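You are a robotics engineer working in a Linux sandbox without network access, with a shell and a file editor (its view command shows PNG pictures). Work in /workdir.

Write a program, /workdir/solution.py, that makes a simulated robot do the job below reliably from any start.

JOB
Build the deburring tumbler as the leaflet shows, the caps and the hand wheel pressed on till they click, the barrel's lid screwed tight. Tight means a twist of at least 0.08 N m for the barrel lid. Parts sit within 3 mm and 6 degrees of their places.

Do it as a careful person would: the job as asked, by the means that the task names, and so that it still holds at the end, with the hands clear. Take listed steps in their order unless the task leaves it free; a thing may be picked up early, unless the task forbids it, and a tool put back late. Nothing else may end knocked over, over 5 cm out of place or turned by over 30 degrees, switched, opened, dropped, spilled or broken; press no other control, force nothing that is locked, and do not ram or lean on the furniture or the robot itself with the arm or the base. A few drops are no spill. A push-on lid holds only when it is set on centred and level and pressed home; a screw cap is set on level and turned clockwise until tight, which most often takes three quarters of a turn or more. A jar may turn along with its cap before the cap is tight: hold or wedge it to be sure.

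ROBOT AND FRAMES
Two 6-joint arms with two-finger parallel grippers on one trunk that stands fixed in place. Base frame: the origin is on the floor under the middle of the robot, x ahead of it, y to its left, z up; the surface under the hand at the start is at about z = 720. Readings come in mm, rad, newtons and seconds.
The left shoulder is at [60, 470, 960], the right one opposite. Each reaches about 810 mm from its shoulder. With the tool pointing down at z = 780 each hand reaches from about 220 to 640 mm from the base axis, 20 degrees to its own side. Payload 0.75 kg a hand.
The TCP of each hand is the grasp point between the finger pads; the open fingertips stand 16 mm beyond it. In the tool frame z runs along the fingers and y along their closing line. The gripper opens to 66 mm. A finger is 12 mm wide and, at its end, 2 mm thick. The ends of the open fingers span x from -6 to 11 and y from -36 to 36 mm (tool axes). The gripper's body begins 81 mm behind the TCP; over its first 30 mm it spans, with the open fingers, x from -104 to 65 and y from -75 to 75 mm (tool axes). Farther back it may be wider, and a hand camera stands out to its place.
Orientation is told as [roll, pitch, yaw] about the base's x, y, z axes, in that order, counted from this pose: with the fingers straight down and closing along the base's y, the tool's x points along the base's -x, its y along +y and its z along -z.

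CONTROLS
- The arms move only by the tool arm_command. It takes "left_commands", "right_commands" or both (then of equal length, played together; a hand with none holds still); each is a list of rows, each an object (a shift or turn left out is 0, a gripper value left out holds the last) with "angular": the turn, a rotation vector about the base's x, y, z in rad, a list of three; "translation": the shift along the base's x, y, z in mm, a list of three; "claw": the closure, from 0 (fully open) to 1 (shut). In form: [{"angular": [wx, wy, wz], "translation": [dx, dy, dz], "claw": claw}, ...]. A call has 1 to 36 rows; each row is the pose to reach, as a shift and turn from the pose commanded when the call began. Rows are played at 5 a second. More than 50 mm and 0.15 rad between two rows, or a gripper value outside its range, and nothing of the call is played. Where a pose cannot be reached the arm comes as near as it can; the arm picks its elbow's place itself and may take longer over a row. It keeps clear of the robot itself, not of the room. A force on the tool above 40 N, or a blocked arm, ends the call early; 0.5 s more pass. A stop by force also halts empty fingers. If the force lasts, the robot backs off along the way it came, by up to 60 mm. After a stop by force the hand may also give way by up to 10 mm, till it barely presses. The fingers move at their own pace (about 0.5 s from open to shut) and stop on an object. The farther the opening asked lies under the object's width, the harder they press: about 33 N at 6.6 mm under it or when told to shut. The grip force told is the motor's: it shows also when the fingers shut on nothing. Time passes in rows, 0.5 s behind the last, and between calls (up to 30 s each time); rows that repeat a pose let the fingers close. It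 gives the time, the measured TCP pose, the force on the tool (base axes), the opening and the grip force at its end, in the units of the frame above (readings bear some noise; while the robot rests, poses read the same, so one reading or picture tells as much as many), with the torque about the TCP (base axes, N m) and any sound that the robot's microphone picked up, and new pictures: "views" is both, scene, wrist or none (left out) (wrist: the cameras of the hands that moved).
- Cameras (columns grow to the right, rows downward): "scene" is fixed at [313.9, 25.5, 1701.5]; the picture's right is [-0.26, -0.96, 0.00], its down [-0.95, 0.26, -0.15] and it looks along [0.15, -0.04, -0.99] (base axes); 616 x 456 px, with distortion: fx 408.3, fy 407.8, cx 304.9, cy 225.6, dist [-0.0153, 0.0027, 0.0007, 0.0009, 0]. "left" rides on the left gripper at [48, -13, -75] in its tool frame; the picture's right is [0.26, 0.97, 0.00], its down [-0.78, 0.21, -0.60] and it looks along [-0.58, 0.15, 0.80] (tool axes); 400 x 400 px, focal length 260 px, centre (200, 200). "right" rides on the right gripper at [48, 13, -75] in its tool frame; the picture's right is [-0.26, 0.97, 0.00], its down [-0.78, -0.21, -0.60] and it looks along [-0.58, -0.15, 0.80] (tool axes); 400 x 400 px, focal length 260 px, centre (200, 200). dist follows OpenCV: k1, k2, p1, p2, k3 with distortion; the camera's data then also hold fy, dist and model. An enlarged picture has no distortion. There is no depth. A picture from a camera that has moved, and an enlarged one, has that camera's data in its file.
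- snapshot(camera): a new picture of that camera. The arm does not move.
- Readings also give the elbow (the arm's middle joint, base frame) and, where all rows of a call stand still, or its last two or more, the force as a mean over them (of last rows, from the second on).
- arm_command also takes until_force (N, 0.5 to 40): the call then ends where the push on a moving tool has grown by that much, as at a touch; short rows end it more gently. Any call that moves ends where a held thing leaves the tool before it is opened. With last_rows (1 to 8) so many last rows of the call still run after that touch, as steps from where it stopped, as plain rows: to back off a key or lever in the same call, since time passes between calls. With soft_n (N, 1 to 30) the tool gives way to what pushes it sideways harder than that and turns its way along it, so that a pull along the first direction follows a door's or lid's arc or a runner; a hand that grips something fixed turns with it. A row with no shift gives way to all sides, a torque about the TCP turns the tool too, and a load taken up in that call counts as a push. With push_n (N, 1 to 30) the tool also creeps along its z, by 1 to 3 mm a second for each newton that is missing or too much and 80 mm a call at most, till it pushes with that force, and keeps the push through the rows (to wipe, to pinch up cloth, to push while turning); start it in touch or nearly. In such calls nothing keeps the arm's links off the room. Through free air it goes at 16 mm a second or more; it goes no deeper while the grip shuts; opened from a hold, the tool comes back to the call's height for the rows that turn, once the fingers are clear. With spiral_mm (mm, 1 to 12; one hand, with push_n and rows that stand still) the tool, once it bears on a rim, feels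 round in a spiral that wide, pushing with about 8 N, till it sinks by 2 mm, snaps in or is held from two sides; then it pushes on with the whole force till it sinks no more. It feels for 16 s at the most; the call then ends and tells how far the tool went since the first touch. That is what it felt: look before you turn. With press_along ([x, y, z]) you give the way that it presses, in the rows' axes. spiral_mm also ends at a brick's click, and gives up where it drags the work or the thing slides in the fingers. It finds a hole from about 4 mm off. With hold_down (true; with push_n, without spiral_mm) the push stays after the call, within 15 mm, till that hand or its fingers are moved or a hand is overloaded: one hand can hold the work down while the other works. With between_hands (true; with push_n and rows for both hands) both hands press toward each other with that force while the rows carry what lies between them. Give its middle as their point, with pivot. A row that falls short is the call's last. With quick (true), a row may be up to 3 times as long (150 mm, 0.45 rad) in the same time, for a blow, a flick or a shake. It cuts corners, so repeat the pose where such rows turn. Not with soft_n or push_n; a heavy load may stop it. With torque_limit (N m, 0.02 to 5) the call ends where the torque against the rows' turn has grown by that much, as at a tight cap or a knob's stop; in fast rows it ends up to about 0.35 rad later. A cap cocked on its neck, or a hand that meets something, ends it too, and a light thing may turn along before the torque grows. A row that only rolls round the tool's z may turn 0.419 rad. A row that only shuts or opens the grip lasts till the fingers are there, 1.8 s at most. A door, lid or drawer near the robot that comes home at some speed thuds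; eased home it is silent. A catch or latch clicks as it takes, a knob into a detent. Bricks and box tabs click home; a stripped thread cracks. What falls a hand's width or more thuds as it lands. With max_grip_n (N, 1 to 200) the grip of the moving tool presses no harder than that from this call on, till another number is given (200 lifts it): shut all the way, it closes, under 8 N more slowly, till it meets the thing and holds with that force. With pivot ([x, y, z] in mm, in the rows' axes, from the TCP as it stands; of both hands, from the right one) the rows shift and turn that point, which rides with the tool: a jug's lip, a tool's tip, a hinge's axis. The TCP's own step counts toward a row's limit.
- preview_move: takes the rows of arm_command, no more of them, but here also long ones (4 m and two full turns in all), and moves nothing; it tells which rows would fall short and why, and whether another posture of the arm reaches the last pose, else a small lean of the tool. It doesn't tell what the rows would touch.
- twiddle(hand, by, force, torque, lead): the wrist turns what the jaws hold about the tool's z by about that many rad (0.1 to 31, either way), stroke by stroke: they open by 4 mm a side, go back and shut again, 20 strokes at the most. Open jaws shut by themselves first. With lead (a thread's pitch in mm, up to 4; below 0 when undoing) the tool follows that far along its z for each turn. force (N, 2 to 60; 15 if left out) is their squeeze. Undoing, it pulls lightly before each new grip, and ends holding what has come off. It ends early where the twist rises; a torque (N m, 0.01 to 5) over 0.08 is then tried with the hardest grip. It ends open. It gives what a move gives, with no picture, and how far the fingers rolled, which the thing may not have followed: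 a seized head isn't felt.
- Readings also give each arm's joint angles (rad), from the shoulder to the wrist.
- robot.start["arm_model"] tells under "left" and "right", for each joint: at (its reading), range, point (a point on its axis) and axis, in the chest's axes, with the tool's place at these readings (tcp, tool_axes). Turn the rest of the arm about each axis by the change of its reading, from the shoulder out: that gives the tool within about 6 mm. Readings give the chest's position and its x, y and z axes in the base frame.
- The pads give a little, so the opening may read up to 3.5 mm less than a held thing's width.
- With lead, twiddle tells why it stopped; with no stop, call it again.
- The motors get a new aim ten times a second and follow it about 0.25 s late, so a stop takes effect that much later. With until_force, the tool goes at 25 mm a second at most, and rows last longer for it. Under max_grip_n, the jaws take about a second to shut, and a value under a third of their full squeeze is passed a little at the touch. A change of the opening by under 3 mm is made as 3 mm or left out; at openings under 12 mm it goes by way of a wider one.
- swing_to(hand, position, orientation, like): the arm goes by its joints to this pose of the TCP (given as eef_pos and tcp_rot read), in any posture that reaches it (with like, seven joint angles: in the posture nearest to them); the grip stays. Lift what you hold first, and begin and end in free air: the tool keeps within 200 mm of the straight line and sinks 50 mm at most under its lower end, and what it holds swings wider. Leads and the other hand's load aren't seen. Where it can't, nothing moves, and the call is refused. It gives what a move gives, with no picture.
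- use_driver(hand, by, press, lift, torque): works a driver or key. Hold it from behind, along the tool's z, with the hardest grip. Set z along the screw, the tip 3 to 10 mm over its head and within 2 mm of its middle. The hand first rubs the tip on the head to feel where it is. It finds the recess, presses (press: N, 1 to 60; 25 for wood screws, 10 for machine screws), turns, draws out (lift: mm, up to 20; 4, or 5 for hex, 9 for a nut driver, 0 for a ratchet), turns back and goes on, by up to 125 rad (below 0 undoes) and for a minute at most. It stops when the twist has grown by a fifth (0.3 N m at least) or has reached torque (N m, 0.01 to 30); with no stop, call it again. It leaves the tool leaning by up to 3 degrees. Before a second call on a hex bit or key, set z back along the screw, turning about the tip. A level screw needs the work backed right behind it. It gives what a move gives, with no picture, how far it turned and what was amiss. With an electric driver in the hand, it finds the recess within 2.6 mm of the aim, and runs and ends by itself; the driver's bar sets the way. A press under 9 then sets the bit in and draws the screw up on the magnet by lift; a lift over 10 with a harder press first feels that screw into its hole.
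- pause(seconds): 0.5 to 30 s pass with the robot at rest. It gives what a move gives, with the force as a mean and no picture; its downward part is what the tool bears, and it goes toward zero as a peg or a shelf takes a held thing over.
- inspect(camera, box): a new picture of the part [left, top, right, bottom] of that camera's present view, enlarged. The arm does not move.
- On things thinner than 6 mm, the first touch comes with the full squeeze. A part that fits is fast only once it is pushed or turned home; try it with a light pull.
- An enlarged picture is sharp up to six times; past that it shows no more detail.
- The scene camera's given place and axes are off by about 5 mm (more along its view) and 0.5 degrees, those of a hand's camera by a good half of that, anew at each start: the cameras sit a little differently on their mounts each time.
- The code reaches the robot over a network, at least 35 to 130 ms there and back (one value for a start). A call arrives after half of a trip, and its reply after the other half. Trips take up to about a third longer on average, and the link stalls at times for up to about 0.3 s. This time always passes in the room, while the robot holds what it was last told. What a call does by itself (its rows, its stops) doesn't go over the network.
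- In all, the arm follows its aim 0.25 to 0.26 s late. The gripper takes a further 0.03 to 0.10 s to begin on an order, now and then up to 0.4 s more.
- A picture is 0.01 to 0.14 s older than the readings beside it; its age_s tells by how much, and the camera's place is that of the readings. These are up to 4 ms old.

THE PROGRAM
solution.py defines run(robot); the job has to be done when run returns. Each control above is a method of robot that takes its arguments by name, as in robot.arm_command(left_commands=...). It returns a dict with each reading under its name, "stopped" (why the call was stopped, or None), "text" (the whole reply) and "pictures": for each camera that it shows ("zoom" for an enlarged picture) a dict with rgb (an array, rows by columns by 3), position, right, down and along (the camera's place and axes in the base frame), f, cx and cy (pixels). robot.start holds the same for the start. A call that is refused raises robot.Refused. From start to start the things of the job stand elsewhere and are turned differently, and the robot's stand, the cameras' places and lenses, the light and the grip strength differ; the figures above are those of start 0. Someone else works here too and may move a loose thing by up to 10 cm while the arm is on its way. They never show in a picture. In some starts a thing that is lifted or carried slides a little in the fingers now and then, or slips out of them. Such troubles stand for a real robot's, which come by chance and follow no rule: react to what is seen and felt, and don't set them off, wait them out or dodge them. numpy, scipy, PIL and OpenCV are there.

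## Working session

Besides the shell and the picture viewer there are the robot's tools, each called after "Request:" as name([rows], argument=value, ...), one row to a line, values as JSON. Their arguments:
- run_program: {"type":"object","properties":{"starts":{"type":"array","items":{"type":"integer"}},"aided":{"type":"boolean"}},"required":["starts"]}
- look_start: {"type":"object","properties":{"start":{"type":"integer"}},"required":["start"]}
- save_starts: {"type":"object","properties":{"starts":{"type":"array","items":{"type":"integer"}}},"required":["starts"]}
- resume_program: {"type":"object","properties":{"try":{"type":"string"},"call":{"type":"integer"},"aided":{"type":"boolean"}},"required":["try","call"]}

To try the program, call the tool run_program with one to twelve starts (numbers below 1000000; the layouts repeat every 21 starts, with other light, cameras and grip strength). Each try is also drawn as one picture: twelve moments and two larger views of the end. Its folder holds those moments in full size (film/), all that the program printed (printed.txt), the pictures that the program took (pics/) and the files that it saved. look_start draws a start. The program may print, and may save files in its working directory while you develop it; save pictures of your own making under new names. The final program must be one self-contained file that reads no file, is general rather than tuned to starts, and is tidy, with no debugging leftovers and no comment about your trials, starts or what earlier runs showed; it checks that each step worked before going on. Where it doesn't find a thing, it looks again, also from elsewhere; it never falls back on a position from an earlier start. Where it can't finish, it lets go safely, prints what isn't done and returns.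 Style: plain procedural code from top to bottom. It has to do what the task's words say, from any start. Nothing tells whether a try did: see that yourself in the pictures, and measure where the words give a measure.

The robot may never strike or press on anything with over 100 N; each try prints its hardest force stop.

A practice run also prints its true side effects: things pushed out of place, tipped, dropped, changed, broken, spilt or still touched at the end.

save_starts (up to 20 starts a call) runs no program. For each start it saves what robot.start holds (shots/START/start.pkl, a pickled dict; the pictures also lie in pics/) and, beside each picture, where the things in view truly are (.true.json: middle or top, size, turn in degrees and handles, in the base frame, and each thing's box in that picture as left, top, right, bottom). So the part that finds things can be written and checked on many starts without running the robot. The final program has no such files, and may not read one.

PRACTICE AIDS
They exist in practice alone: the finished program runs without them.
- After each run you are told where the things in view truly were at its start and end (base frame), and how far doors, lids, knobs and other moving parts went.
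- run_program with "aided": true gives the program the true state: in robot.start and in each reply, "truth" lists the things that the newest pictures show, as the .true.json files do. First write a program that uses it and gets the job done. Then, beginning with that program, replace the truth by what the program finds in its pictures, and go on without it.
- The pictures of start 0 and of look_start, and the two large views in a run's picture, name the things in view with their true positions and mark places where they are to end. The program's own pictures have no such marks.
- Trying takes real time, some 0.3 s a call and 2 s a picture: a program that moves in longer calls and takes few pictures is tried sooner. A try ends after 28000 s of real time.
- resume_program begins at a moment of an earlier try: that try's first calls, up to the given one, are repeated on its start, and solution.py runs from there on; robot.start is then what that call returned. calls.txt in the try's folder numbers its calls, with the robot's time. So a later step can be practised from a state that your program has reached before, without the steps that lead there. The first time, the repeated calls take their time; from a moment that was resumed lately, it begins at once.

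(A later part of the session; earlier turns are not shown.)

```bash
cd /workdir && cat src/f_motion.py src/g_room.py src/h_planning.py
```

```text
# ---------------------------------------------------------------- moving
# A joint moves only when its aim leads it by its friction's worth, so each aim is set ahead by that much.

STIFFNESS = np.array([72.0, 195.0, 175.0, 40.0, 42.0, 20.0])


def slack(arm, joints):
    """The middle and the half width of the range of leads under which each joint stands still."""
    tool, axes, points = chain(arm, joints)
    wrist, tip = np.cross(axes, points[4] - points)[:, 2], np.cross(axes, tool[:3, 3] - points)[:, 2]
    sag = (wrist * [0, 23.0, 21.1, 0, 0, 0] + tip * [0, 17.6, 7.9, 43.7, 18.8, 0]) * 1e-6
    return sag, np.array([2.7, 2.75, 10.3, 2.2, 2.7, 1.9]) * 1e-3 + abs(sag) * [0, 0.57, -0.53, 0, 0, 0]


def at_rest(arm, joints):
    """The aim under which the joints stay, pressing on nothing."""
    return joints + slack(arm, joints)[0]


def joints_for(hand, target, near=None):
    """The readings at which the hand truly is at the target."""
    arm = S.arms[hand]
    flange = target @ inverse(S.things[hand].local)
    near = (arm.joints if near is None else near) + arm.offsets
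    joints = posture(arm, flange, near, 603.0, -0.02)
    if joints is None:
        raise Trouble(f"the {hand} arm cannot reach {np.round(target[:3, 3])}")
    return refine(arm, flange, joints, near[3]) - arm.offsets


def command(aims, claw=None, **options):
    """Plays a list of joint aims for each hand that is given."""
    for hand, path in aims.items():
        start = forward(S.arms[hand], S.arms[hand].aim)
        steps = [difference(forward(S.arms[hand], joints), start) for joints in path]
        options[hand + "_commands"] = [dict(translation=step[:3].tolist(), angular=step[3:].tolist(),
                                            **({} if claw is None else {"claw": claw})) for step in steps]
    reply = take_readings(S.robot.arm_command(**options))
    for hand, path in aims.items():
        arm = S.arms[hand]
        arm.aim = path[-1]
        if reply["stopped"] or hand + " hand out of reach" in reply["text"]:
            arm.aim, arm.bias, arm.in_step = at_rest(arm, arm.joints), np.zeros(6), False
    return reply


def take_aim(hand):
    """Makes the commanded pose known again, in free air."""
    arm = S.arms[hand]
    if not arm.in_step:
        arm.aim = at_rest(arm, arm.joints)
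        aim = forward(arm, arm.aim)
        take_readings(S.robot.swing_to(hand=hand, position=aim[:3, 3].tolist(), like=S.readings[hand + "_joint angles"],
                                       orientation=Rotation.from_matrix(aim[:3, :3] @ FLIP).as_euler("xyz").tolist()))
        arm.in_step = True


def lead(hand, path, start):
    """The aims under which the joints follow a path."""
    arm = S.arms[hand]
    centre, band = slack(arm, start)
    share, aims = np.clip((arm.aim - arm.bias - start - centre) / band, -1, 1), []
    for last, joints in zip([start, *path], path):
        centre, band = slack(arm, joints)
        share = np.clip(share + (joints - last) / 0.0012, -1, 1)
        aims.append(joints + centre + share * band)
    return aims


def paced(hand, path, pace):
    """Points along a joint path, one for each row, that start and stop gently."""
    poses = [forward(S.arms[hand], joints) for joints in path]
    steps = np.array([difference(b, a) for a, b in zip(poses, poses[1:])])
    rows = np.r_[0, np.cumsum(np.max([np.linalg.norm(steps[:, :3], axis=1) / pace,
                                      np.linalg.norm(steps[:, 3:], axis=1) / min(0.1, pace / 150),
                                      abs(np.diff(path, axis=0)).max(1) / 0.15], axis=0) + 1e-6)]
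    count = int(np.ceil(rows[-1])) + 2
    speed = np.minimum(1.0, np.minimum(np.arange(count) + 1, count - np.arange(count)) / 3)
    marks = np.cumsum(speed) / speed.sum() * rows[-1]
    return np.array([np.interp(marks, rows, column) for column in np.transpose(path)]).T


def follow(hand, path, pace=30.0, claw=None, bias=np.zeros(6)):
    """Moves along a joint path, at about pace mm a row.  The bias is a further lead, which makes a force."""
    arm = S.arms[hand]
    aims = lead(hand, paced(hand, path, pace), path[0])
    aims = aims + np.linspace(arm.bias, bias, min(len(aims), 3) + 1)[np.minimum(np.arange(len(aims)) + 1, 3)]
    arm.wish, arm.bias = path[-1], bias
    for part in np.array_split(aims, (len(aims) + 35) // 36):
        reply = command({hand: part}, claw)
        if not arm.in_step:
            raise Trouble(f"the {hand} arm did not get there: {reply['stopped'] or 'out of reach'}")


def straight(hand, start, targets):
    """A joint path that takes the tool along lines from one pose to the next."""
    path = [start]
    for target in targets:
        now = forward(S.arms[hand], path[-1] + S.arms[hand].offsets) @ S.things[hand].local
        step = difference(target, now)
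        count = int(max(norm(step[:3]) / 20, norm(step[3:]) / 0.08)) + 1
        for share in np.arange(1, count + 1) / count:
            path.append(joints_for(hand, nudged(now, step * share), path[-1]))
    return path


def move(hand, target, pace=15.0, claw=None):
    follow(hand, straight(hand, S.arms[hand].joints, [target]), pace, claw)


def bias_for(arm, force, point):
    """The lead that makes the hand push with a force (N) at a point."""
    return jacobian(arm, arm.joints + arm.offsets, point)[:3].T @ force / 1000 / STIFFNESS


def press(hand, targets, force, point, pace=1.5):
    """Goes through poses while pushing."""
    follow(hand, straight(hand, S.arms[hand].wish, targets), pace, bias=bias_for(S.arms[hand], force, point))


def relax(hand):
    """Stops pressing, and stays."""
    arm = S.arms[hand]
    rest = at_rest(arm, arm.joints)
    command({hand: np.linspace(arm.aim, rest, int(abs(rest - arm.aim).sum() / 0.06) + 3)[1:]})
    arm.wish, arm.bias = arm.joints, np.zeros(6)


def trim(hand, target, tolerance=(1.0, 1.0, 1.5), tries=5):
    """Corrects the hand's pose in small steps, each time moving only the joints that are off."""
    arm = S.arms[hand]
    extra = np.zeros(6)
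    for _ in range(tries):
        miss = difference(target, place(hand))
        if np.all(abs(miss[:3]) < tolerance) and norm(miss[3:]) < 0.7 * DEG:
            return
        before, (centre, band) = arm.joints, slack(arm, arm.joints)
        slope = jacobian(arm, arm.joints) / np.r_[np.broadcast_to(tolerance, 3), [0.6 * DEG] * 3][:, None]
        wanted, chosen = miss / np.r_[np.broadcast_to(tolerance, 3), [0.6 * DEG] * 3], np.ones(6, bool)
        for _ in range(6):
            step = np.zeros(6)
            step[chosen] = np.linalg.solve(slope[:, chosen].T @ slope[:, chosen] + 400 * np.eye(chosen.sum()),
                                           slope[:, chosen].T @ wanted)
            least = np.where(chosen, abs(step), 1).argmin()
            if abs(step[least]) > 0.002 or chosen.sum() == 1:
                break
            chosen[least] = False
        command({hand: [before + step + centre + np.sign(step) * (band + extra)]})
        arm.wish = arm.joints
        extra = np.where(chosen & (abs(arm.joints - before) < 0.3 * abs(step)), extra + 0.002, 0)


def set_claw(hand, width, **options):
    return command({hand: [S.arms[hand].aim]}, float(np.clip(1 - width / 66, 0, 1)), **options)

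# ---------------------------------------------------------------- keeping clear of things

def cloud(shape):
    """Points all over a shape's surface."""
    if not hasattr(shape, "cloud"):
        points, gap = [], float(np.clip(shape.radius / 12, 3, 9))
        for body in shape.bodies:
            for a, b, c in body[ConvexHull(body).simplices]:
                count = int(max(norm(b - a), norm(c - a), norm(c - b)) / gap) + 1
                u, v = np.nonzero(np.add.outer(np.arange(count + 1), np.arange(count + 1)) <= count)
                points.append(a + np.outer(u, b - a) / count + np.outer(v, c - a) / count)
        points = np.vstack(points)
        shape.cloud = np.vstack([points[np.unique(np.round(points / gap), axis=0, return_index=True)[1]], *shape.bodies])
    return shape.cloud


def carrier(name):
    while name is not None and name not in HANDS:
        name = S.things[name].parent
    return name


def obstacles(hand, ignore=()):
    """Shape, inverse pose and middle of everything that does not move with this hand."""
    return [(thing.shape, inverse(place(name)), middle(name)) for name, thing in S.things.items()
            if thing.shape and carrier(name) != hand and name not in ignore]


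def gap_to(points, things, most=40.0):
    """How near the points come to the things, up to a limit."""
    low, high = points.min(0), points.max(0)
    for shape, back, centre in things:
        if norm(centre - np.clip(centre, low, high)) < shape.radius + most:
            near = points[((points - centre) ** 2).sum(1) < (shape.radius + max(most, 0)) ** 2]
            if len(near):
                local = apply(back, near)
                most = min([most] + [(local @ planes[:, :3].T + planes[:, 3]).max(1).min() for planes in shape.solids])
    return float(most)


def over_table(points):
    """How far the points keep above the table, or beyond its near edge."""
    local = apply(inverse(place("edge")), points)
    return np.maximum(local[:, 2], -local[:, 1] - 8).min()


def hand_gaps(tool, width, things):
    """The room around the fingers and around the rest of the hand, in a pose of the tool."""
    fingers, body = apply(tool, cloud(finger_shape(round(width)))), apply(tool, cloud(HAND))
    return gap_to(fingers, things), min(gap_to(body, things), over_table(body))


def load_of(hand):
    return [name for name, thing in S.things.items() if thing.shape and carrier(name) == hand and name != hand
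            and name != hand + " fingers"]


def travel(hand, target, claw=None, pace=30.0):
    """Goes to a pose in free air, on the lowest arc that keeps clear of everything."""
    take_aim(hand)
    arm = S.arms[hand]
    goal = joints_for(hand, target, np.zeros(6))
    points = np.vstack([cloud(HAND), cloud(finger_shape(round(arm.width))), cloud(finger_shape(66))]
                       + [apply(inverse(place(hand)) @ place(name), cloud(S.things[name].shape)) for name in load_of(hand)])
    things = obstacles(hand)

    def room(joints):
        moved = apply(forward(arm, joints + arm.offsets), points)
        return min(gap_to(moved, things, 30), over_table(moved))

    shares = np.linspace(0, 1, 25)
    onward = np.clip((shares - 0.08) / 0.84, 0, 1)
    needed = np.minimum(22, np.minimum(room(arm.joints) + shares * 100, room(goal) + (1 - shares) * 100) - 3)
    best = None
    for lift in (0, 0.05, 0.1, 0.16, 0.24, 0.34):
        path = arm.joints + np.outer(onward if lift else shares, goal - arm.joints)
        path[:, 1] -= lift * np.sqrt(np.clip(np.minimum(shares, 1 - shares) / 0.25, 0, 1))
        short = max(need - room(joints) for joints, need in zip(path[1:-1], needed[1:-1]))
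        if best is None or short < best[0]:
            best = short, path
        if short <= 0:
            break
    if best[0] > 14:
        raise Trouble(f"the {hand} arm has no free way to {np.round(target[:3, 3])}")
    follow(hand, best[1], pace, claw)


def park(hand):
    side = np.sign(S.arms[hand].shoulder[1])
    travel(hand, pose(S.arms[hand].shoulder + [270, -40 * side, 0], aimed(0, 0)))


def gaze(hand, point, rotation, distance):
    """The tool's pose, with these axes, whose camera looks straight at the point."""
    camera = pose(rotation=rotation) @ S.things[hand + " camera"].local
    return pose(point - camera[:3, 2] * distance - camera[:3, 3], rotation)


def easy_posture(hand, tool, reach=593.0, near=np.zeros(6)):
    """Joints for a pose well within reach, or None."""
    joints = posture(S.arms[hand], tool, near, reach, 0.005)
    return None if joints is None or abs(joints[3]) > 2.2 or joints[2] > 2.62 else joints

# ---------------------------------------------------------------- choosing a grip

PAD = np.array([3.9, 0.0, 10.0])
LYING = pose(rotation=np.c_[Z, -Y, X])
SLANT = 20 * DEG
AXIS = 77.8
BARREL = pose([43.3, 0, AXIS], turn(-Y * np.pi / 2))


def kind(name):
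    return name.split()[0]


def grips(height, azimuth, tilts, width, frame=np.eye(4), cost=0.0, short=0.0, skews=(0,)):
    """Ways to hold a part, the best first: the tool's pose in the part's frame.

    The pads are at the given height, short of the part's axis by so much.  With a skew the hand comes in askew,
    and the part turns to face the fingers as they close.
    """
    result = []
    for skew in skews:
        for tilt in tilts:
            rotation = aimed(azimuth * DEG, tilt * DEG)
            tool = pose(Z * height - turn(Z * azimuth * DEG) @ X * short - rotation @ PAD, rotation)
            result.append(SimpleNamespace(
                tool=inverse(frame) @ tool, approach=inverse(frame) @ pose(rotation=turn(Z * skew * DEG)) @ tool,
                width=width, opening=min(66, width + 14 + abs(skew) / 3), tilt=tilt,
                cost=cost + abs(tilt - tilts[0]) / 60 + abs(skew) / 8))
    return result


SIDES = {"drive": 1, "idle": 1}
ROUND = ("wheel", "barrel", "lid")
FITTING_GRIPS = {
    "pan": grips(18.5, 180, (10, 0, 20), 57),
    "block": grips(33, 180, (25, 20, 30), 24),
    "drive": grips(0, 180, (15, 5, 25, 35, 40, 45), 18, LYING) + grips(0, 0, (0, 10, -10), 18, LYING, 1),
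    "idle": grips(0, 180, (15, 5, 25, 35, 40, 45), 18, LYING) + grips(0, 0, (0, 10, -10), 18, LYING, 1),
    "cap": grips(9.5, 180, (20, 15, 10, 25), 30),
    "wheel": grips(13, 180, (-25, -20, -30, -15, -35), 40),
    "barrel": grips(66, 180, (78, 74, 82, 86), 56),
    "lid": grips(9, 180, (70, 66, 74), 33, short=1.5)}
MOVING_GRIPS = {
    "pan": grips(18.5, 180, (10, 0, 20, 30, 40), 57),
    "block": grips(36, 180, (20, 10, 0, 30, 40, 50), 24) + grips(27, 90, (20, 10, 0, 30, 40, 50), 16)
    + grips(40, 180, (50, 58), 24, cost=1.5, short=3, skews=(0, 12, -12, 24, -24))
    + grips(29, 90, (48, 55), 16, cost=1.5, short=5, skews=(0, 12, -12, 24, -24)),
    "cap": grips(9.5, 180, (10, 0, 20, 30, 40), 30) + grips(9.5, 90, (10, 0, 20, 30, 40), 22),
    "wheel": grips(13, 180, (10, 0, 20, 30, 40), 40),
    "barrel": grips(70, 180, (40, 30, 20, 50, 60, 65), 56) + grips(76, 180, (65, 60, 70), 56, cost=1.5, short=4)
    + grips(78, 180, (65, 70), 56, cost=3, short=10),
    "lid": grips(9, 180, (10, 0, 20, 30, 40), 33)}


def symmetries(hand, name, frame):
    """Turns about its axis that leave a part as it is; of a standing round part, those that face the arm."""
    angles = np.array([0, np.pi][:SIDES.get(kind(name), 2)])
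    if kind(name) in ROUND and frame[2, 2] > 0.7:
        angles = bearing(hand, frame[:3, 3]) - heading(-frame[:3, 0]) + np.arange(-6, 7) * 15 * DEG
    return [pose(rotation=turn(Z * angle)) for angle in angles]


def backed(tool, distance):
    return shifted(tool, -tool[:3, 2] * distance)


def strain(hand, tool):
    """How awkward it is for the arm to come to a pose and to lift from it; infinite if it cannot."""
    joints, postures = np.zeros(6), []
    for at in (backed(tool, 40), tool, shifted(tool, Z * 40)):
        joints = easy_posture(hand, at, near=joints)
        if joints is None:
            return np.inf
        postures.append(joints)
    span = norm(apply(tool, S.arms[hand].wrist) - S.arms[hand].shoulder)
    stretch = max(0, span - 560) / 30 + max(0, postures[1][1] - 1.1) * 15
    return 0.4 * abs(postures[1][3]) + np.ptp(postures, axis=0)[3] + 0.25 * abs(joints[5]) + stretch


def crowding(hand, name, tool, opening):
    """How near the hand comes to other things at a grip and on the way in; infinite if too near."""
    things = obstacles(hand, [name] + [other + part for other in HANDS for part in ("", " fingers")])
    fingers, body = np.min([hand_gaps(backed(tool, back), opening, things) for back in (0, 20, 40)], axis=0)
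    return np.inf if fingers < 1 or body < 5 else 4 / fingers + 10 / body


def easiest(hand, name, frame, tool, opening):
    """The effort of a grip on a part in the given pose, and which of the part's like sides to take."""
    options = [(strain(hand, frame @ change @ tool), change) for change in symmetries(hand, name, frame)]
    best = np.inf, None
    for effort, change in sorted(options, key=lambda option: option[0]):
        if effort < best[0]:
            effort += crowding(hand, name, frame @ change @ tool, opening)
            best = min(best, (effort, change), key=lambda option: option[0])
    return best


def choose(hands, name, start, goal, choices):
    """The best way to take a part from one pose to another with one grip, or None."""
    best = None
    for hand in hands:
        for grip in choices:
            effort, taken = easiest(hand, name, start, grip.approach, grip.opening)
            effort += grip.cost
            if effort < (best.effort if best else np.inf):
                more, put = easiest(hand, name, goal, grip.tool, grip.width + 5)
                if effort + more < (best.effort if best else np.inf):
                    best = SimpleNamespace(effort=effort + more, hand=hand, grip=grip, taken=taken, goal=goal @ put)
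    return best


def free_spots(name):
    """Poses on the table between the base and the robot with room around them, the best first."""
    things = obstacles("", [name] + [hand + part for hand in HANDS for part in ("", " fingers")])
    spots = []
    for x in range(-90, 211, 30):
        for y in (-120, -140) if x < 120 else (-120, -80, -40, 0):
            frame = place("base") @ pose([x, y, 0])
            room = gap_to(apply(frame, cloud(S.things[name].shape)), things)
            if room > 12:
                spots.append((-room + abs(x) / 30, frame))
    return [frame for _, frame in sorted(spots, key=lambda spot: spot[0])]


def choose_detour(hand, name, goal):
    """The best way to put a part where the hand can take it on to its goal, or None."""
    best, found = None, 0
    for spot in free_spots(name):
        for yaw in (0, 25, -25, 50, -50) if kind(name) not in ROUND else (0,):
            stage = spot @ pose(rotation=turn(Z * yaw * DEG))
            onward = choose([hand], name, stage, goal, FITTING_GRIPS[kind(name)])
            plan = onward and choose(HANDS, name, place(name), stage, MOVING_GRIPS[kind(name)])
            if plan:
                plan.effort += onward.effort
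                found += 1
                best = plan if best is None or plan.effort < best.effort else best
        if found >= 8:
            break
    return best
```

```bash
cd /workdir && cat src/i_handling.py src/j_fitting.py
```

```text
# ---------------------------------------------------------------- picking up and putting down

def look(camera, names, zoom=False):
    """Takes a picture and fits the named things in it.  Gives each one's share of edges found."""
    view = snapshot(camera)
    if camera in HANDS:
        observe(view, camera + " fingers")
    return {name: observe(view, name) for name in names}


def take(name, plan):
    """Picks a part up, after a last look at it."""
    hand, grip = plan.hand, plan.grip
    relabel(name, plan.taken)
    travel(hand, backed(place(name) @ grip.approach, 40), claw=0.0)
    loosen(name, spread([2, 2, 0], [0, 0, 3]))
    look(hand, [name])
    set_claw(hand, grip.opening)
    move(hand, backed(place(name) @ grip.approach, 28))
    move(hand, place(name) @ grip.approach, 10)
    trim(hand, place(name) @ grip.approach)
    look(hand, [name])
    set_claw(hand, 0)
    hold(hand, name, grip)
    move(hand, shifted(place(hand), Z * 30))
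    check_hold(hand, name)


def check_hold(hand, name, others=()):
    """Looks at a held part, which may have slid in the fingers."""
    view = snapshot(hand)
    observe(view, hand + " fingers")
    for other in others:
        observe(view, other)
    down = place(hand)[2, :3] * [1, 0, 1]
    for slide, swing in ((1.5, 1.5), (4, 7)):
        shake(name, spread([slide / 4, 0.1, slide / 4], [0.2, swing, 0.2]), np.r_[down * slide, 0, 0, 0])
        if (observe(view, name, 0.5) or 0) >= 0.5:
            return True
    return False


def let_go(hand, name, parent, opening):
    """Opens the fingers, backs away and looks at the part."""
    relax(hand)
    set_claw(hand, opening)
    adopt(name, parent)
    move(hand, backed(place(hand), 35))
    loosen(name, spread(1, 1.5))


def put_down(name, plan):
    """Stands a held part on the table."""
    hand, goal = plan.hand, tool_for(name, plan.goal)
    travel(hand, shifted(goal, Z * 25))
    move(hand, shifted(goal, Z * 4), 10)
    trim(hand, shifted(goal, Z * 4), 2.0)
    move(hand, shifted(goal, Z * -1), 3)
    press(hand, [shifted(goal, Z * -2)], -2 * Z, place(name)[:3, 3])
    let_go(hand, name, "table", plan.grip.opening)
    local = S.things[name].local
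    settle(name, "table", pose(local[:3, 3] * [1, 1, 0], turn_onto(local[:3, 2], Z) @ local[:3, :3]),
           spread([1.5, 1.5, 0.03], [0.03, 0.03, 2.5]))
    look(hand, [name])


def fetch(name, goal):
    """Takes a part in the right hand with a grip that reaches its goal, moving it nearer first if need be."""
    plan = choose(["right"], name, place(name), goal, FITTING_GRIPS[kind(name)])
    if plan is None or plan.effort > 4:
        detour = choose_detour("right", name, goal) if kind(name) in MOVING_GRIPS else None
        if detour and (plan is None or detour.effort < plan.effort + 2):
            if detour.hand != "right":
                park("right")
            take(name, detour)
            put_down(name, detour)
            if detour.hand != "right":
                park(detour.hand)
            plan = choose(["right"], name, place(name), goal, FITTING_GRIPS[kind(name)])
    if plan is None:
        raise Trouble(f"no grip takes the {name} to its place")
    take(name, plan)
    return plan


def hold(hand, name, grip):
    """The part now rides in the hand, centred and squared by the fingers."""
    adopt(name, hand)
    thing, ideal = S.things[name], inverse(grip.tool)
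    spot = apply(grip.tool, PAD)
    rotation = turn(Y * turn_vector(thing.local[:3, :3] @ ideal[:3, :3].T)[1]) @ ideal[:3, :3]
    thing.local = pose(apply(thing.local, spot) * [1, 0, 1] - rotation @ spot, rotation)
    about_pads = lever(thing.local, PAD)
    rows = np.zeros((6, len(S.covariance)))
    rows[:, thing.slot] = np.linalg.inv(about_pads) @ np.diag([1, 0, 1, 0, 1, 0]) @ about_pads
    rewrite(name, rows)
    shake(name, spread([0.4, 0.2, 0.4], [0.4, 0.7, 0.4]))


def shake(name, sigma, slide=np.zeros(6)):
    """A held part may have moved by this much about the pads, in the tool's axes."""
    thing = S.things[name]
    root = np.linalg.solve(lever(thing.local, PAD), np.c_[np.diag(sigma), slide])
    S.covariance[thing.slot, thing.slot] += root @ root.T


def tool_for(name, goal):
    """The pose of the hand that brings its part to the goal."""
    return goal @ inverse(S.things[name].local)


def calibrate(hand):
    """Learns the arm's and its camera's errors from several views of the base."""
    centre = apply(place("base"), [0, 0, 20])
    for azimuth, spin, distance in ((0, 0, 270), (0.5, 0, 215), (-0.5, 0, 215), (0, 0.3, 200)):
        for tilt in np.arange(0, 0.8, 0.1):
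            tool = gaze(hand, centre, aimed(bearing(hand, centre) + azimuth, tilt, spin), distance)
            if easy_posture(hand, tool, 580) is not None and min(hand_gaps(tool, 66, obstacles(hand))) > 25:
                travel(hand, tool)
                look(hand, ["base"])
                break

# ---------------------------------------------------------------- fitting parts
# A part is lowered leaning and a little beside its place, so that one edge dips in.  It is then slid along till
# that edge meets its wall, where the rest follows.  Shifts, leans (degrees) and forces are in the base's axes.

def posed(name, goal, shift, lean=(0, 0)):
    """The tool's pose that holds a part so far from its goal, with its top leaning toward x and y."""
    rotation = turn(np.array([-lean[1], lean[0], 0]) * DEG)
    return tool_for(name, place("base") @ pose(goal[:3, 3] + shift, rotation @ goal[:3, :3]))


def offset(name, goal):
    return (inverse(place("base")) @ place(name))[:3, 3] - goal[:3, 3]


def hover(name, goal, shift, lean, way=Z):
    """Brings a held part to just before its place, and looks at both."""
    hand = carrier(name)
    travel(hand, posed(name, goal, shift + way * 22, lean))
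    move(hand, posed(name, goal, shift + way * 3, lean))
    say("held", check_hold(hand, name, ["base"]))
    trim(hand, posed(name, goal, shift, lean), 1.2)
    say("hover", offset(name, goal))


def guide(name, goal, shift, lean=(0, 0), force=(0, 0, 0)):
    """Leads a held part on while pushing it.  Gives how far it then is from its goal."""
    press(carrier(name), [posed(name, goal, shift, lean)], place("base")[:3, :3] @ force, place(name)[:3, 3])
    say("guide", shift, force, "->", offset(name, goal), place("base")[:3, :3].T @ S.readings[carrier(name) + "_contact_force"])
    return offset(name, goal)


def sink(name, goal, side, lean):
    """Sinks the pan or a block into its hollow.  Tells whether it went in."""
    lean = np.array([-lean[0], side * lean[1]])
    hover(name, goal, np.array([2.5, -2.5 * side, 15]), lean)
    guide(name, goal, [2.5, -2.5 * side, 9], lean)
    guide(name, goal, [2.5, -2.5 * side, 8], lean, [0, 0, -3])
    guide(name, goal, [-2, 1.5 * side, 7], lean, [-1, 2.5 * side, -3.5])
    if guide(name, goal, [-1, side, 3], lean / 2, [0, side, -3.5])[2] > 7:
        return False
    return guide(name, goal, [0, 0, -1], force=[0, 0, -5])[2] < 3.5


def lay_roller(name, goal):
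    lean = np.array([-7, 0])
    hover(name, goal, np.array([4.0, 0, 25]), lean)
    guide(name, goal, [4, 0, 12], lean)
    guide(name, goal, [-2.5, 0, 11], lean)
    guide(name, goal, [-2, 0, 1])
    return guide(name, goal, [0, 0, -1], force=[0, 0, -3])[2] < 2.5


def poise(name, goal, shift, lean, above=0.0):
    """Brings a held part to an exact pose, by way of one a little higher."""
    guide(name, goal, np.array(shift) + Z * above, lean)
    trim(carrier(name), posed(name, goal, shift, lean), 0.8)
    say("poise", offset(name, goal))


def heard(sound):
    return any(line.startswith("heard") and sound in line for line in S.readings["text"].splitlines())


def click_cap(name, goal, side):
    lean = np.array([0, 14 * side])
    hover(name, goal, np.array([0, 3.0 * side, 16]), lean)
    poise(name, goal, [0, 3 * side, 9.3], lean, 2)
    poise(name, goal, [0, -1.8 * side, 9.3], lean, 0.5)
    guide(name, goal, [0, -2 * side, 6], lean * -0.15)
    if guide(name, goal, [0, -side, 3])[2] > 7:
        return False
    poise(name, goal, [0, 0, 3.5], (0, 0))
    guide(name, goal, [0, 0, -1], force=[0, 0, -3])
    for force in range(6, 34, 3):
        guide(name, goal, [0, 0, -1 - force / 10], force=[0, 0, -force])
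        if heard("snap"):
            return True
        if norm(S.readings["right_contact_force"]) > 35:
            return False
    return False


def brace_roller():
    """The left hand grips the drive roller, far from the wheel."""
    spot, things, options = apply(place("base"), [-30, -21, 47.3]), obstacles("left", ["drive"]), []
    for spin in (90, -90):
        for tilt in range(30, 61, 5):
            rotation = place("base")[:3, :3] @ aimed(90 * DEG, tilt * DEG, spin * DEG)
            tool = pose(spot - rotation @ PAD, rotation)
            fingers, body = hand_gaps(tool, 28, things)
            if fingers > 0.5 and body > 8:
                options.append((strain("left", tool) + tilt / 30, spin, tool))
    effort, _, tool = min(options, key=lambda option: option[:2])
    local = inverse(place("base")) @ tool
    travel("left", backed(tool, 45), claw=1 - 28 / 66)
    look("left", ["base", "drive"])
    move("left", backed(place("base") @ local, 14))
    look("left", ["base", "drive"])
    trim("left", backed(place("base") @ local, 14))
    move("left", place("base") @ local, 5)
    trim("left", place("base") @ local)
    set_claw("left", 0)
    relax("left")


def push_together(forces, points, rests):
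    """Each hand pushes with its force, and makes up for how far it has drifted across the roller."""
    aims, axes = {}, place("base")[:3, :3]
    for hand, force, point, rest, across in zip(HANDS, forces, points, rests, ([0, 0.5, 0], [0, 0.5, 0.5])):
        arm = S.arms[hand]
        drift = axes @ (axes.T @ difference(place(hand), rest)[:3] * across)
        arm.wish = joints_for(hand, shifted(forward(arm, arm.wish + arm.offsets) @ S.things[hand].local, -drift), arm.wish)
        arm.bias = bias_for(arm, axes @ force, point)
        aims[hand] = at_rest(arm, arm.wish) + arm.bias
    count = int(max(abs(aims[hand] - S.arms[hand].aim).max() for hand in HANDS) / 0.008) + 2
    return command({hand: np.linspace(S.arms[hand].aim, aims[hand], count + 1)[1:] for hand in HANDS})


def push_wheel(name, goal):
    lean = np.array([-10, 0])
    hover(name, goal, np.array([17, 0, 1.5]), lean, X)
    guide(name, goal, [11.5, 0, 1.5], lean)
    guide(name, goal, [9, 0, -0.5], lean)
    guide(name, goal, [6, 0, -0.5])
    if guide(name, goal, [1.5, 0, 0], force=[-1.5, 0, 0])[0] > 6:
        return False
    relax("right")
    brace_roller()
    points, rests = (apply(place("left"), PAD), place(name)[:3, 3]), [place(hand) for hand in HANDS]
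    wishes, snapped = [S.arms[hand].wish for hand in HANDS], False
    for force in range(2, 32, 2):
        side = min(force, 10.5)
        down = min(3 + force / 2 + 0.7 * (force - side), 23)
        reply = push_together(([side, 0, -down], [-force, 0, -1]), points, rests)
        snapped = heard("snap")
        R = place("base")[:3, :3]
        say(force, down, offset(name, goal), R.T @ difference(place("left"), rests[0])[:3],
            R.T @ S.readings["right_contact_force"], R.T @ S.readings["left_contact_force"])
        if snapped or reply["stopped"] or norm(offset(name, goal)) > 7 \
                or max(norm(reply[hand + "_contact_force"]) for hand in HANDS) > 35:
            break
    for hand, wish in zip(HANDS, wishes):
        S.arms[hand].wish = wish
    push_together(np.zeros((2, 3)), points, [place(hand) for hand in HANDS])
    relax("left")
    set_claw("left", 28)
    move("left", backed(place("left"), 45))
    park("left")
    return snapped


def swivelled(goal, point, angle):
    """The barrel's pose with its neck raised by an angle about a point on it."""
    return pose(apply(goal, point), turn(Y * angle)) @ pose(-apply(goal, point)) @ goal


def lay_barrel(name, goal):
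    """The barrel comes down bottom first, then swivels in the fingers till it lies flat."""
    heel, pads = [-23, 0, 0], apply(inverse(S.things[name].local), PAD)
    hover(name, swivelled(goal, heel, SLANT), np.array([0, 0, 7]), (0, 0))
    guide(name, swivelled(goal, heel, SLANT), [0, 0, 0])
    rotation = place("right")[:3, :3]
    way = [pose(apply(place("base") @ swivelled(goal, heel, angle), pads) - rotation @ PAD, rotation)
           for angle in np.linspace(SLANT, 0, 4)[1:]]
    for part in (way[:2], way[2:]):
        press("right", part, -2 * Z, apply(place("right"), PAD))
        say("swivel", apply(inverse(place("base")) @ place("right"), PAD) - apply(goal, pads), S.readings["right_contact_force"])
    press("right", [shifted(way[-1], -Z)], -5 * Z, apply(place("right"), PAD))
    miss = apply(inverse(place("base")) @ place("right"), PAD) - apply(goal, pads)
    say("swivel", miss, S.readings["right_contact_force"])
    settle(name, "right", inverse(place("right")) @ place("base") @ shifted(goal, X * miss[0]), spread([0.5, 0.5, 1.5], 1))
    return miss[2] < 3


def roll_pose(roll):
    """The right hand at the barrel, rolled about the barrel's axis."""
    return backed(place("base") @ pose([10, 0, AXIS], turn(X * roll * DEG)) @ grips(0, 180, (18,), 56)[0].tool, 1.0)


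def roll_hand(start, end):
    follow("right", straight("right", S.arms["right"].wish, [roll_pose(roll) for roll in np.linspace(start, end, 7)]), 12)


def grip_barrel():
    """The right hand takes hold of the barrel on the rollers."""
    travel("right", backed(roll_pose(0), 45), claw=0.0)
    look("right", ["base", "barrel"])
    move("right", roll_pose(0), 8)
    trim("right", roll_pose(0), 0.7)
    set_claw("right", 0)
    adopt("barrel", "right")
    shake("barrel", spread([0.3, 1, 0.5], [1, 0.3, 1]))
    look("right", ["barrel"])
    say("grip", offset("barrel", BARREL))


def set_lid(name, goal, error):
    """Hooks the lid's near edge over the neck, and pushes the lid on."""
    way = goal[:3, 0]
    look("left", ["barrel", name])
    mouth = pose(apply(inverse(place("base")) @ place("barrel"), [0, 0, 98]) + error, goal[:3, :3])
    say("mouth", mouth[:3, 3])
    leaning = pose(mouth[:3, 3], turn(np.cross(way, X) * 10 * DEG) @ goal[:3, :3])
    poise(name, leaning, 2.5 * way - 5 * X, (0, 0))
    guide(name, leaning, 2.5 * way + 3 * X, force=X)
    guide(name, leaning, -1.5 * way + 3 * X, force=2 * X - 3 * way)
    guide(name, mouth, -0.5 * way + 7 * X, force=3 * X)
    return guide(name, mouth, 7 * X, force=3 * X)[0] > 3.5, mouth


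def dots(view):
    """Where the barrel's dots are, on the side that faces the camera."""
    angles, heights = np.meshgrid(np.arange(-40, 40.1) * DEG, np.arange(56, 80, 0.5))
    angles = angles + heading(apply(inverse(place("barrel")), view.place[:3, 3]))
    points = apply(place("barrel"), np.dstack([28 * np.cos(angles), 28 * np.sin(angles), heights]))
    shade = np.log(lookup(view.image[..., 0], project(view, points)) + 8)
    shade = cv2.GaussianBlur(shade, (0, 0), 1) - cv2.GaussianBlur(shade, (0, 0), 6)
    return shade / norm(shade)
```

```bash
cd /workdir && cat dev/dev.py exp/common.py exp/e5.py exp/e11.py exp/e12.py exp/e13.py; cat tools/build.py tools/log.sh tools/feas.py dev/load.py dev/rec.py
```

```text
"""development harness: loads the sources, records calls"""
import glob,sys,pickle,json,time,os
sys.path[:0]=['/workdir/dev','/workdir/tools']
from PIL import Image
import rec
np.set_printoptions(linewidth=200,suppress=True,precision=2)
BT=pose([491,-110,720],turn([0,0,-135*DEG]))
LOG=open('dev.txt','w') if '/runs/' in os.getcwd() else sys.stdout
def say(*a): print(f'[{getattr(S.robot,"n",0)}]',*a,file=LOG,flush=True)
def fmt(d): return str(np.r_[d[:3],d[3:]/DEG].round(2))
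def overlay(view,items,blockers=(),k=2,gam=.8,col=(255,0,255),crop=None):
    im=cv2.resize((255*(np.clip(view.image,0,255)/255)**gam).astype(np.uint8),None,fx=k,fy=k,interpolation=cv2.INTER_CUBIC)
    A=[]
    for it in items:
        if isinstance(it,str): sh,pl,bl=S.things[it].shape,place(it),in_the_way(view,it)
        else: (sh,pl),bl=it,list(blockers)
        P=visible_edges(view,sh,pl,bl)[0]
        for u in project(view,P):
            cv2.circle(im,tuple(np.round(((u+.5)*k-.5)*16).astype(int)),8,col,-1,cv2.LINE_AA,4);A.append(u*k)
    if crop and A:
        A=np.array(A);lo=np.maximum(A.min(0)-crop,0).astype(int);hi=(A.max(0)+crop).astype(int);im=im[lo[1]:hi[1],lo[0]:hi[0]]
    return im
def shot(view,names,tag='',k=2):
    view.place=place(view.camera+' camera')
    Image.fromarray(overlay(view,names,k=k)).save(f'o{S.robot.n:04d}{tag}.jpg',quality=88)
def from_truth(truth):
    """puts the parts where the truth says"""
    kinds={'chip pan':'pan','bearing block':'block','drive roller':'drive','idle roller':'idle','tumbler barrel':'barrel','bearing cap':'cap','hand wheel':'wheel','barrel lid':'lid','tumbler base':'base'}
    n={}
    for t in truth:
        k=kinds.get(t['name'])
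        if not k: continue
        n[k]=n.get(k,0)+1;name=f'{k} {n[k]}' if k in('block','cap') else k
        c=np.array(t['centre']);R=turn(Z*t['yaw']*DEG)
        if k in('drive','idle'):
            a=turn(Z*(t['yaw']+90)*DEG)@X
            if a@BT[:3,0]<0:a=-a
            T=pose(c-a*(11 if k=='drive' else 0)-TABLE*Z,np.c_[Z,np.cross(a,Z),a]);sg=spread([.3,.6,.6],[.6,.1,.1])
        else: T=pose([c[0],c[1],0],R);sg=spread([.5,.5,.03],[.03,.03,.5])
        settle(name,'table',T,sg,SHAPES[k])
    for t in truth:
        if t['name']=='leaflet' and t['size'][0]>400:
            R=turn(Z*t['yaw']*DEG);settle('leaflet','table',pose(np.r_[t['centre'][:2],0]-R@Y*96.5,R),spread(1,.1),LEAFLET)
    if 'leaflet' not in S.things: settle('leaflet','table',pose(apply(BT,[10,200,0])-TABLE*Z,BT[:3,:3]),spread(1,.1),LEAFLET)
    settle('edge','table',pose(apply(BT,[0,-190,0])-TABLE*Z,BT[:3,:3]),np.zeros(6))
    a,b=S.things['drive'].local,S.things['idle'].local;c=(a[:3,3]+b[:3,3])/2
    settle('rest','table',pose([c[0],c[1],0],turn(Z*heading(a[:3,2]))),spread(1,.1),REST)
def checkpoint(tag):
    d={k:v for k,v in S.__dict__.items() if k!='robot'}
    for v in S.lenses.values(): v.maps={}
    pickle.dump((S.robot.n,d),open(f'cp_{tag}.pkl','wb'));say('checkpoint',tag)
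def restore(robot,path):
    n,d=pickle.load(open(path,'rb'));S.__dict__.update(d);S.robot=robot;robot.n=n
    for name,t in S.things.items():
        k=name.split()[0]
        if k in SHAPES and t.shape: t.shape=SHAPES[k]
        if name.endswith('fingers'): t.shape=finger_shape(S.arms[k].width)
    if 'trunk' not in S.things: settle('trunk',None,pose([0,0,960]),np.zeros(6),TRUNK)
    if 'edge' not in S.things: settle('edge','table',pose(apply(BT,[0,-190,0])-TABLE*Z,BT[:3,:3]),np.zeros(6))
_observe=observe
def observe(view,name,*a,**k):
    c=view.camera+' camera';A=place(name);rel=inverse(place(c))@A;sd=np.sqrt(np.diag(doubt(name,c)))
    sh=_observe(view,name,*a,**k)
    if 'fingers' not in name or (sh or 0)<.7: say('  obs',view.camera,int(view.focal),name,sh and round(sh,2),fmt(difference(place(name),place(c)@rel)),'sd',fmt(sd))
    view.seen=getattr(view,'seen',[])+[name]
    if '/runs/' in os.getcwd():
        if not hasattr(view,'n'): view.n=S.robot.n
        view.place=place(c);Image.fromarray(overlay(view,view.seen,k=2 if view.camera!='scene' else 2)).save(f'o{view.n:04d}.jpg',quality=85)
    return sh
def st(hand,T=None):
    r=S.readings
    return f"{hand} "+(fmt(difference(place(hand),T)) if T is not None else '')+f" F{r[hand+'_contact_force']} w{r[hand+'_grip_width']} g{r[hand+'_grip_force']} t{r['clock']}"
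def extra(r): return [l for l in r['text'].split('\n') if not l.startswith(('left_','right_','clock','chest','truth','right joints','left joints','stops so far')) and l.strip()]
def inbase(name): return fmt(difference(inverse(place('base'))@place(name),np.eye(4)))

_command=command
def command(aims,claw=None,**o):
    r=_command(aims,claw,**o)
    e=extra(r)
    if e or r['stopped']: say('   !!',r['stopped'],e)
    return r
def true(name):
    """the truth of the nearest thing, in the base's frame"""
    t=S.readings.get('truth') or []
    c=middle(name);b=[x for x in t if x['name']=='tumbler base']
    if not t: return ''
    x=min(t,key=lambda x:norm(np.array(x['centre'])-c))
    B=pose(np.array(b[0]['centre'])-10*Z,turn(Z*b[0]['yaw']*DEG)) if b else place('base')
    return f"TRUE {x['name']} {apply(inverse(B),x['centre']).round(1)} yaw {x['yaw']} tilt {x['tilt']} "+(f"base {b[0]['centre']} {b[0]['yaw']}" if b else '')
def begin(robot):
    set_up(robot);from_truth(robot.start['truth'])
    if 'base' not in S.things: settle('base','table',shifted(BT,-TABLE*Z),spread([.5,.5,.03],[.03,.03,.5]),BASE)
    for h in HANDS: park(h)
    v=close_up('scene',apply(place('base'),corners([-280,-170,0],[260,170,0])))
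    for n in ['base']+[n for n in S.things if n.split()[0] in SHAPES and n!='base']: observe(v,n)
    calibrate('left');park('left');calibrate('right')
    for h in HANDS: say('offsets',S.arms[h].offsets/DEG,S.things[h+' camera'].local[:3,3])
def attempt(n,goal,fn,opening,*a,planned=None):
    plan=fetch(n,place('base')@(goal if planned is None else planned));say('====',n,st('right'),plan.grip.tilt)
    if planned is None: goal=inverse(place('base'))@plan.goal
    for k in range(3):
        ok=fn(n,goal,*a);look('right',[]);say('result',ok,true(n))
        if ok: break
        relax('right');move('right',shifted(place('right'),(Z if n!='wheel' else place('base')[:3,0])*15))
    let_go('right',n,'base',opening)
    if ok and n!='barrel': settle(n,'base',goal,spread([.4,.4,.5],.5))
    look('right',['base',n]);say(inbase(n),true(n))
GB=pose([42.5,0,77.8],turn(-Y*np.pi/2))
def run(robot):
    robot=rec.Rec(robot);begin(robot)
    attempt('pan',pose([0,0,10]),sink,66,-1,(1.5,2.5))
    bl=sorted([n for n in S.things if kind(n)=='block'],key=lambda n:-place(n)[:3,3]@place('base')[:3,1])
    for n,(x,y) in zip(bl,SOCKETS[::-1]): attempt(n,pose([x,y,10]),sink,30,np.sign(y),(6,4.5))
    checkpoint('blocks')
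    attempt('drive',pose([0,-21,47.5])@LYING,lay_roller,26)
    attempt('idle',pose([0,21,47.5])@LYING,lay_roller,26)
    checkpoint('rollers')
    for k,(x,y) in enumerate(SOCKETS): attempt(f'cap {k+1}',pose([x,y,47]),click_cap,36,np.sign(y))
    checkpoint('caps')
    attempt('wheel',pose([91,-21,47.3])@LYING,push_wheel,54)
    checkpoint('wheel')
    attempt('barrel',GB,lay_barrel,66,planned=swivelled(GB,[0,0,66],SLANT))
    park('right');look('scene',[])
    say(S.readings['truth'])
    checkpoint('barrel')
def spy():
    v=snapshot('left');shot(v,['lid','barrel'],'s')
    t=S.readings['truth']
    say('   spy',[(x['name'],apply(inverse(BT),x['centre']).round(1).tolist(),x['yaw'],x['tilt'],{k:v for k,v in x.items() if k not in('name','centre','size','yaw','tilt','foot_top_z','box')}) for x in t if 'barrel' in x['name']])
def run(robot):
    robot=rec.Rec(robot);restore(robot,'/workdir/runs/024_start5/cp_barrel.pkl');take_readings(robot.start)
    for h in HANDS: S.arms[h].in_step=False
    look('scene',[]);say([(x['name'],apply(inverse(BT),x['centre']).round(1).tolist(),x['tilt']) for x in S.readings['truth']])
    n='lid';stage=place('base')@pose([40,-140,0])
    plan=choose(HANDS,n,place(n),stage,MOVING_GRIPS[n]);say(plan.hand,plan.grip.tilt,plan.effort)
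    take(n,plan);put_down(n,plan);park('right')
    goal=pose([43-86,0,AXIS],turn(X*45*DEG)@turn(-Y*np.pi/2))
    plan=choose(['left'],n,place(n),place('base')@shifted(goal,[-10,0,4]),FITTING_GRIPS[n]);say(plan.hand,plan.grip.tilt,plan.effort)
    take(n,plan)
    checkpoint('lid')
    set_lid(n,goal)
    checkpoint('on')
def spy():
    v=snapshot('left');shot(v,['lid','barrel'],'s')
    t={x['name']:x for x in S.readings['truth']};b,l=t['tumbler barrel'],t['barrel lid']
    say('   spy',apply(inverse(BT),b['centre']).round(1),b['tilt'],apply(inverse(BT),l['centre']).round(1),l['tilt'])
def run(robot):
    robot=rec.Rec(robot);restore(robot,'/workdir/runs/027_start5/cp_lid.pkl');take_readings(robot.start)
    goal=pose([43.3-86.5,0,AXIS],turn(X*45*DEG)@turn(-Y*np.pi/2));way=goal[:3,0];n='lid'
    hover(n,goal,-20*X+2*way,(0,0),way)
    grip_barrel()
    press('right',[tool_for('barrel',place('base')@pose(BARREL[:3,3],(inverse(place('base'))@place('barrel'))[:3,:3]))],np.zeros(3),place('right')[:3,3])
    say('seat',offset('barrel',BARREL))
    side=np.cross(way,X)
    for e in (0*X,1.5*side,-1.5*side,1.5*way,-1.5*way,0*X):
        ok,mouth=set_lid(n,goal,e);spy();say('=====',e,ok)
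        if e is not None:
            guide(n,mouth,7*X)
            if guide(n,mouth,-8*X)[0]>-3:
                if guide(n,mouth,-8*X,force=-2*X)[0]>-3: say('stuck');break
                guide(n,mouth,-8*X)
    checkpoint('on')
def tq(tag):
    R=place('base')[:3,:3].T;r=S.readings
    T=inverse(place('base'))@place('right');L=inverse(place('base'))@place('left')
    return f"roll {np.arctan2(T[1,2],-T[2,2])/DEG:.1f} {apply(T,PAD)} F{R@r['right_contact_force']} T{R@r['right_wrist_torque']} w{r['right_grip_width']} {r['right_grip_force']} | L {np.arctan2(L[1,2],-L[2,2])/DEG:.1f} {R@r['left_wrist_torque']}"
def run(robot):
    robot=rec.Rec(robot);restore(robot,'/workdir/runs/031_start5/cp_on.pkl');take_readings(robot.start)
    goal=pose([43.3,0,AXIS],turn(X*45*DEG)@turn(-Y*np.pi/2));n='lid'
    settle("barrel", n, pose([0, 0, -92]), spread([0.3, 0.3, 1.5], [0.5, 0.5, 0]))
    relax('left');now=0;last=None;still=0;grip=[4,4,4,7,7,10,10,15,15,22,22,33,33];D=[]
    for k in range(36):
        set_claw('right',64)
        v=snapshot('left');loosen('barrel',spread([0,0,.5],0));observe(v,'barrel');seen=dots(v);D.append(seen)
        c=0 if last is None else float((seen*last).sum());last=seen
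        still+=c>.7
        t={x['name']:x for x in S.readings['truth']};b,l=t['tumbler barrel'],t['barrel lid']
        say('same %.2f depth %.2f'%(c,S.things['barrel'].local[2,3]),apply(inverse(BT),b['centre']).round(1),b['tilt'],apply(inverse(BT),l['centre']).round(1),l['tilt'])
        if still>=len(grip): break
        press('left',[posed(n,goal,X*S.things['barrel'].local[2,3]-.5*Z)],np.zeros(3),place(n)[:3,3])
        roll_hand(now,22)
        set_claw('right',0,max_grip_n=grip[still])
        roll_hand(22,-22);now=-22;say('  ',grip[still],tq(''))
    pickle.dump(D,open('dots.pkl','wb'))
    checkpoint('tight')
import sys,glob
s=''.join(open(f).read() for f in sorted(glob.glob('/workdir/src/*.py')))
if len(sys.argv)>1: s+='\n'+open('/workdir/dev/dev.py').read()+'\n'+''.join(open(f).read()+'\n' for f in sys.argv[1:])
compile(s,'solution.py','exec')
open('/workdir/solution.py','w').write(s)
#!/bin/bash
d=${2:-$(ls -d /workdir/runs/* | tail -n 1)}
echo $d; grep -v " obs " $d/dev.txt | sed 's/np.float64//g; s/base \[491.0, -110.0, 730.0\] -135.0//; s/ (0, 0, 0)//' | cut -c1-${W:-170} | tail -n ${1:-80}
exec(open('/workdir/dev/load.py').read())
import time
TR=pickle.load(open('/workdir/truth0.pkl','rb'))
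def world(i):
    r=SimpleNamespace(start=pickle.load(open(f'/workdir/shots/{i}/start.pkl','rb')));set_up(r);from_truth(TR[i])
    if 'base' not in S.things: settle('base','table',shifted(BT,-TABLE*Z),spread([.5,.5,.03],[.03,.03,.5]),BASE)
def d(p): return 'None' if p is None else f"{p.hand[0]} w{p.grip.width} t{p.grip.tilt} c{p.grip.cost:.1f} e{p.effort:.1f} "
def do(name,goal,hand='right'):
    t=time.time();b=inverse(place('base'));s=f"{name}{apply(b,place(name)[:3,3])[:2].round()} "
    p=choose([hand],name,place(name),goal,FITTING_GRIPS[kind(name)])
    if p is None and kind(name) in MOVING_GRIPS:
        p=choose_detour(hand,name,goal);s+='via '+d(p)
        if p: s+=str(apply(b,p.goal[:3,3])[:2].round());p=choose([hand],name,p.goal,goal,FITTING_GRIPS[kind(name)])
    s+=d(p);settle(name,'base',b@goal,spread(1,1))
    return s+f'{time.time()-t:.1f}s'
if __name__=='__main__':
  for i in map(int,sys.argv[1:]):
    world(i);B=place('base');print('start',i)
    print('  ',do('pan',B@pose([0,0,10])))
    bl=sorted([n for n in S.things if kind(n)=='block'],key=lambda n:-place(n)[:3,3]@place('base')[:3,1])
    for n,(x,y) in zip(bl,SOCKETS[::-1]): print('  ',do(n,B@pose([x,y,8])))
    print('  ',do('drive',B@pose([0,-21,47])@LYING),do('idle',B@pose([0,21,47])@LYING))
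    for k,(x,y) in enumerate(SOCKETS): print('  ',do(f'cap {k+1}',B@pose([x,y,47])))
    print('  ',do('wheel',B@pose([90,-21,47])@LYING))
    print('  ',do('barrel',B@pose([200,-110,28],turn(-Y*np.pi/2))))
import glob
for _f in sorted(glob.glob('/workdir/src/*.py'))+['/workdir/dev/dev.py']: exec(compile(open(_f).read(),_f,'exec'))
from pics import loadpic
from mont import mont
S.balance={k:np.ones(3,np.float32) for k in('left','right','scene')}
S.robot=None
def runpics(d):
    L=rec.load(d);fs=sorted(glob.glob(d+'/pics/*.png'));groups={}
    for f in fs: groups.setdefault(f.split('/')[-1].split('_')[0],[]).append(f[:-4])
    groups=[groups[k] for k in sorted(groups,key=int)]
    i=0;state={}
    for n,name,kw,r in L:
        state=dict(state,**{k:v for k,v in r.items() if k!='pictures'})
        if r['pictures']:
            for c in r['pictures']:
                f=[f for f in groups[i] if f.endswith(c)][0]
                yield n,(kw['camera'] if c=='zoom' else c),c=='zoom',f,state
            i+=1
"""development only: records every call and reply"""
import pickle,time,numpy as np
class Rec:
    def __init__(s,robot):
        s._r=robot; s.start=robot.start; s.Refused=robot.Refused; s.n=0; s.f=open('log.pkl','wb'); s._log('start',{},robot.start)
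    def _log(s,name,kw,r):
        q={k:v for k,v in r.items() if k!='pictures'}
        q['pictures']={c:{k:v for k,v in p.items() if k!='rgb'} for c,p in r.get('pictures',{}).items()}
        pickle.dump((s.n,name,kw,q),s.f); s.f.flush()
    def __getattr__(s,name):
        fn=getattr(s._r,name)
        def call(**kw):
            s.n+=1
            r=fn(**kw); s._log(name,kw,r); return r
        return call
def load(d):
    out=[]
    with open(d+'/log.pkl','rb') as f:
        while True:
            try: out.append(pickle.load(f))
            except EOFError: return out
```

```bash
cd /workdir && ls shots/0 shots/0/pics runs | head -80; cat dev/../tools/mont.py; ls tools dev exp; python3 tools/mont.py v/sc.png 3 1 $(for i in 0 1 2 3 4 5 6 7 8; do ls shots/$i/pics/*scene.png; done)
```

```text
runs:
002_start0
003_start0
004_start1
004_start19
005_start1
006_start0
006_start10
006_start4
007_start4
008_start1
009_start1
010_start2
010_start7
011_start1
012_start1
013_start1
014_start3
015_start3
016_start3
017_start3
018_start3
019_start3
020_start3
021_start11
021_start3
021_start8
022_start3
023_start3
024_start5
025_start5
026_start5
027_start5
028_start5
029_start5
030_start5
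031_start5
032_start5

shots/0:
pics
start.pkl

shots/0/pics:
000_left.json
000_left.png
000_left.true.json
000_right.json
000_right.png
000_right.true.json
000_scene.json
000_scene.png
000_scene.true.json
import sys
from PIL import Image, ImageDraw
def mont(files,out,cols=3,scale=1.0,labels=None):
    ims=[Image.open(f).convert('RGB') if isinstance(f,str) else Image.fromarray(f) for f in files]
    ims=[i.resize((int(i.width*scale),int(i.height*scale)),Image.LANCZOS) for i in ims]
    w=max(i.width for i in ims);h=max(i.height for i in ims)
    rows=(len(ims)+cols-1)//cols
    M=Image.new('RGB',(w*cols,h*rows))
    d=ImageDraw.Draw(M)
    for k,i in enumerate(ims):
        M.paste(i,((k%cols)*w,(k//cols)*h))
        lab=labels[k] if labels else (files[k].split('/')[-1] if isinstance(files[k],str) else str(k))
        d.text(((k%cols)*w+2,(k//cols)*h+2),lab,fill=(255,255,0))
    M.save(out)
if __name__=='__main__':
    mont(sys.argv[4:],sys.argv[1],int(sys.argv[2]),float(sys.argv[3]))
dev:
__pycache__
dev.py
kin.py
lib0.py
load.py
pics.py
rec.py
vis0.py

exp:
common.py
e1.py
e10.py
e11.py
e12.py
e13.py
e2.py
e3.py
e4.py
e5.py
e6.py
e7.py
e8.py
e9.py

tools:
basefit.py
build.py
calib0.py
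calib1.py
colstat.py
dims.py
feas.py
feas2.py
fing.py
fing2.py
hand.py
lay.py
log.sh
mont.py
rect.py
rect2.py
slack2.py
slack3.py
stiff.py
sys2.py
sys3.py
sys4.py
sys5.py
sys6.py
sys7.py
sysid.py
t1.py
t2.py
t3.py
t4.py
```

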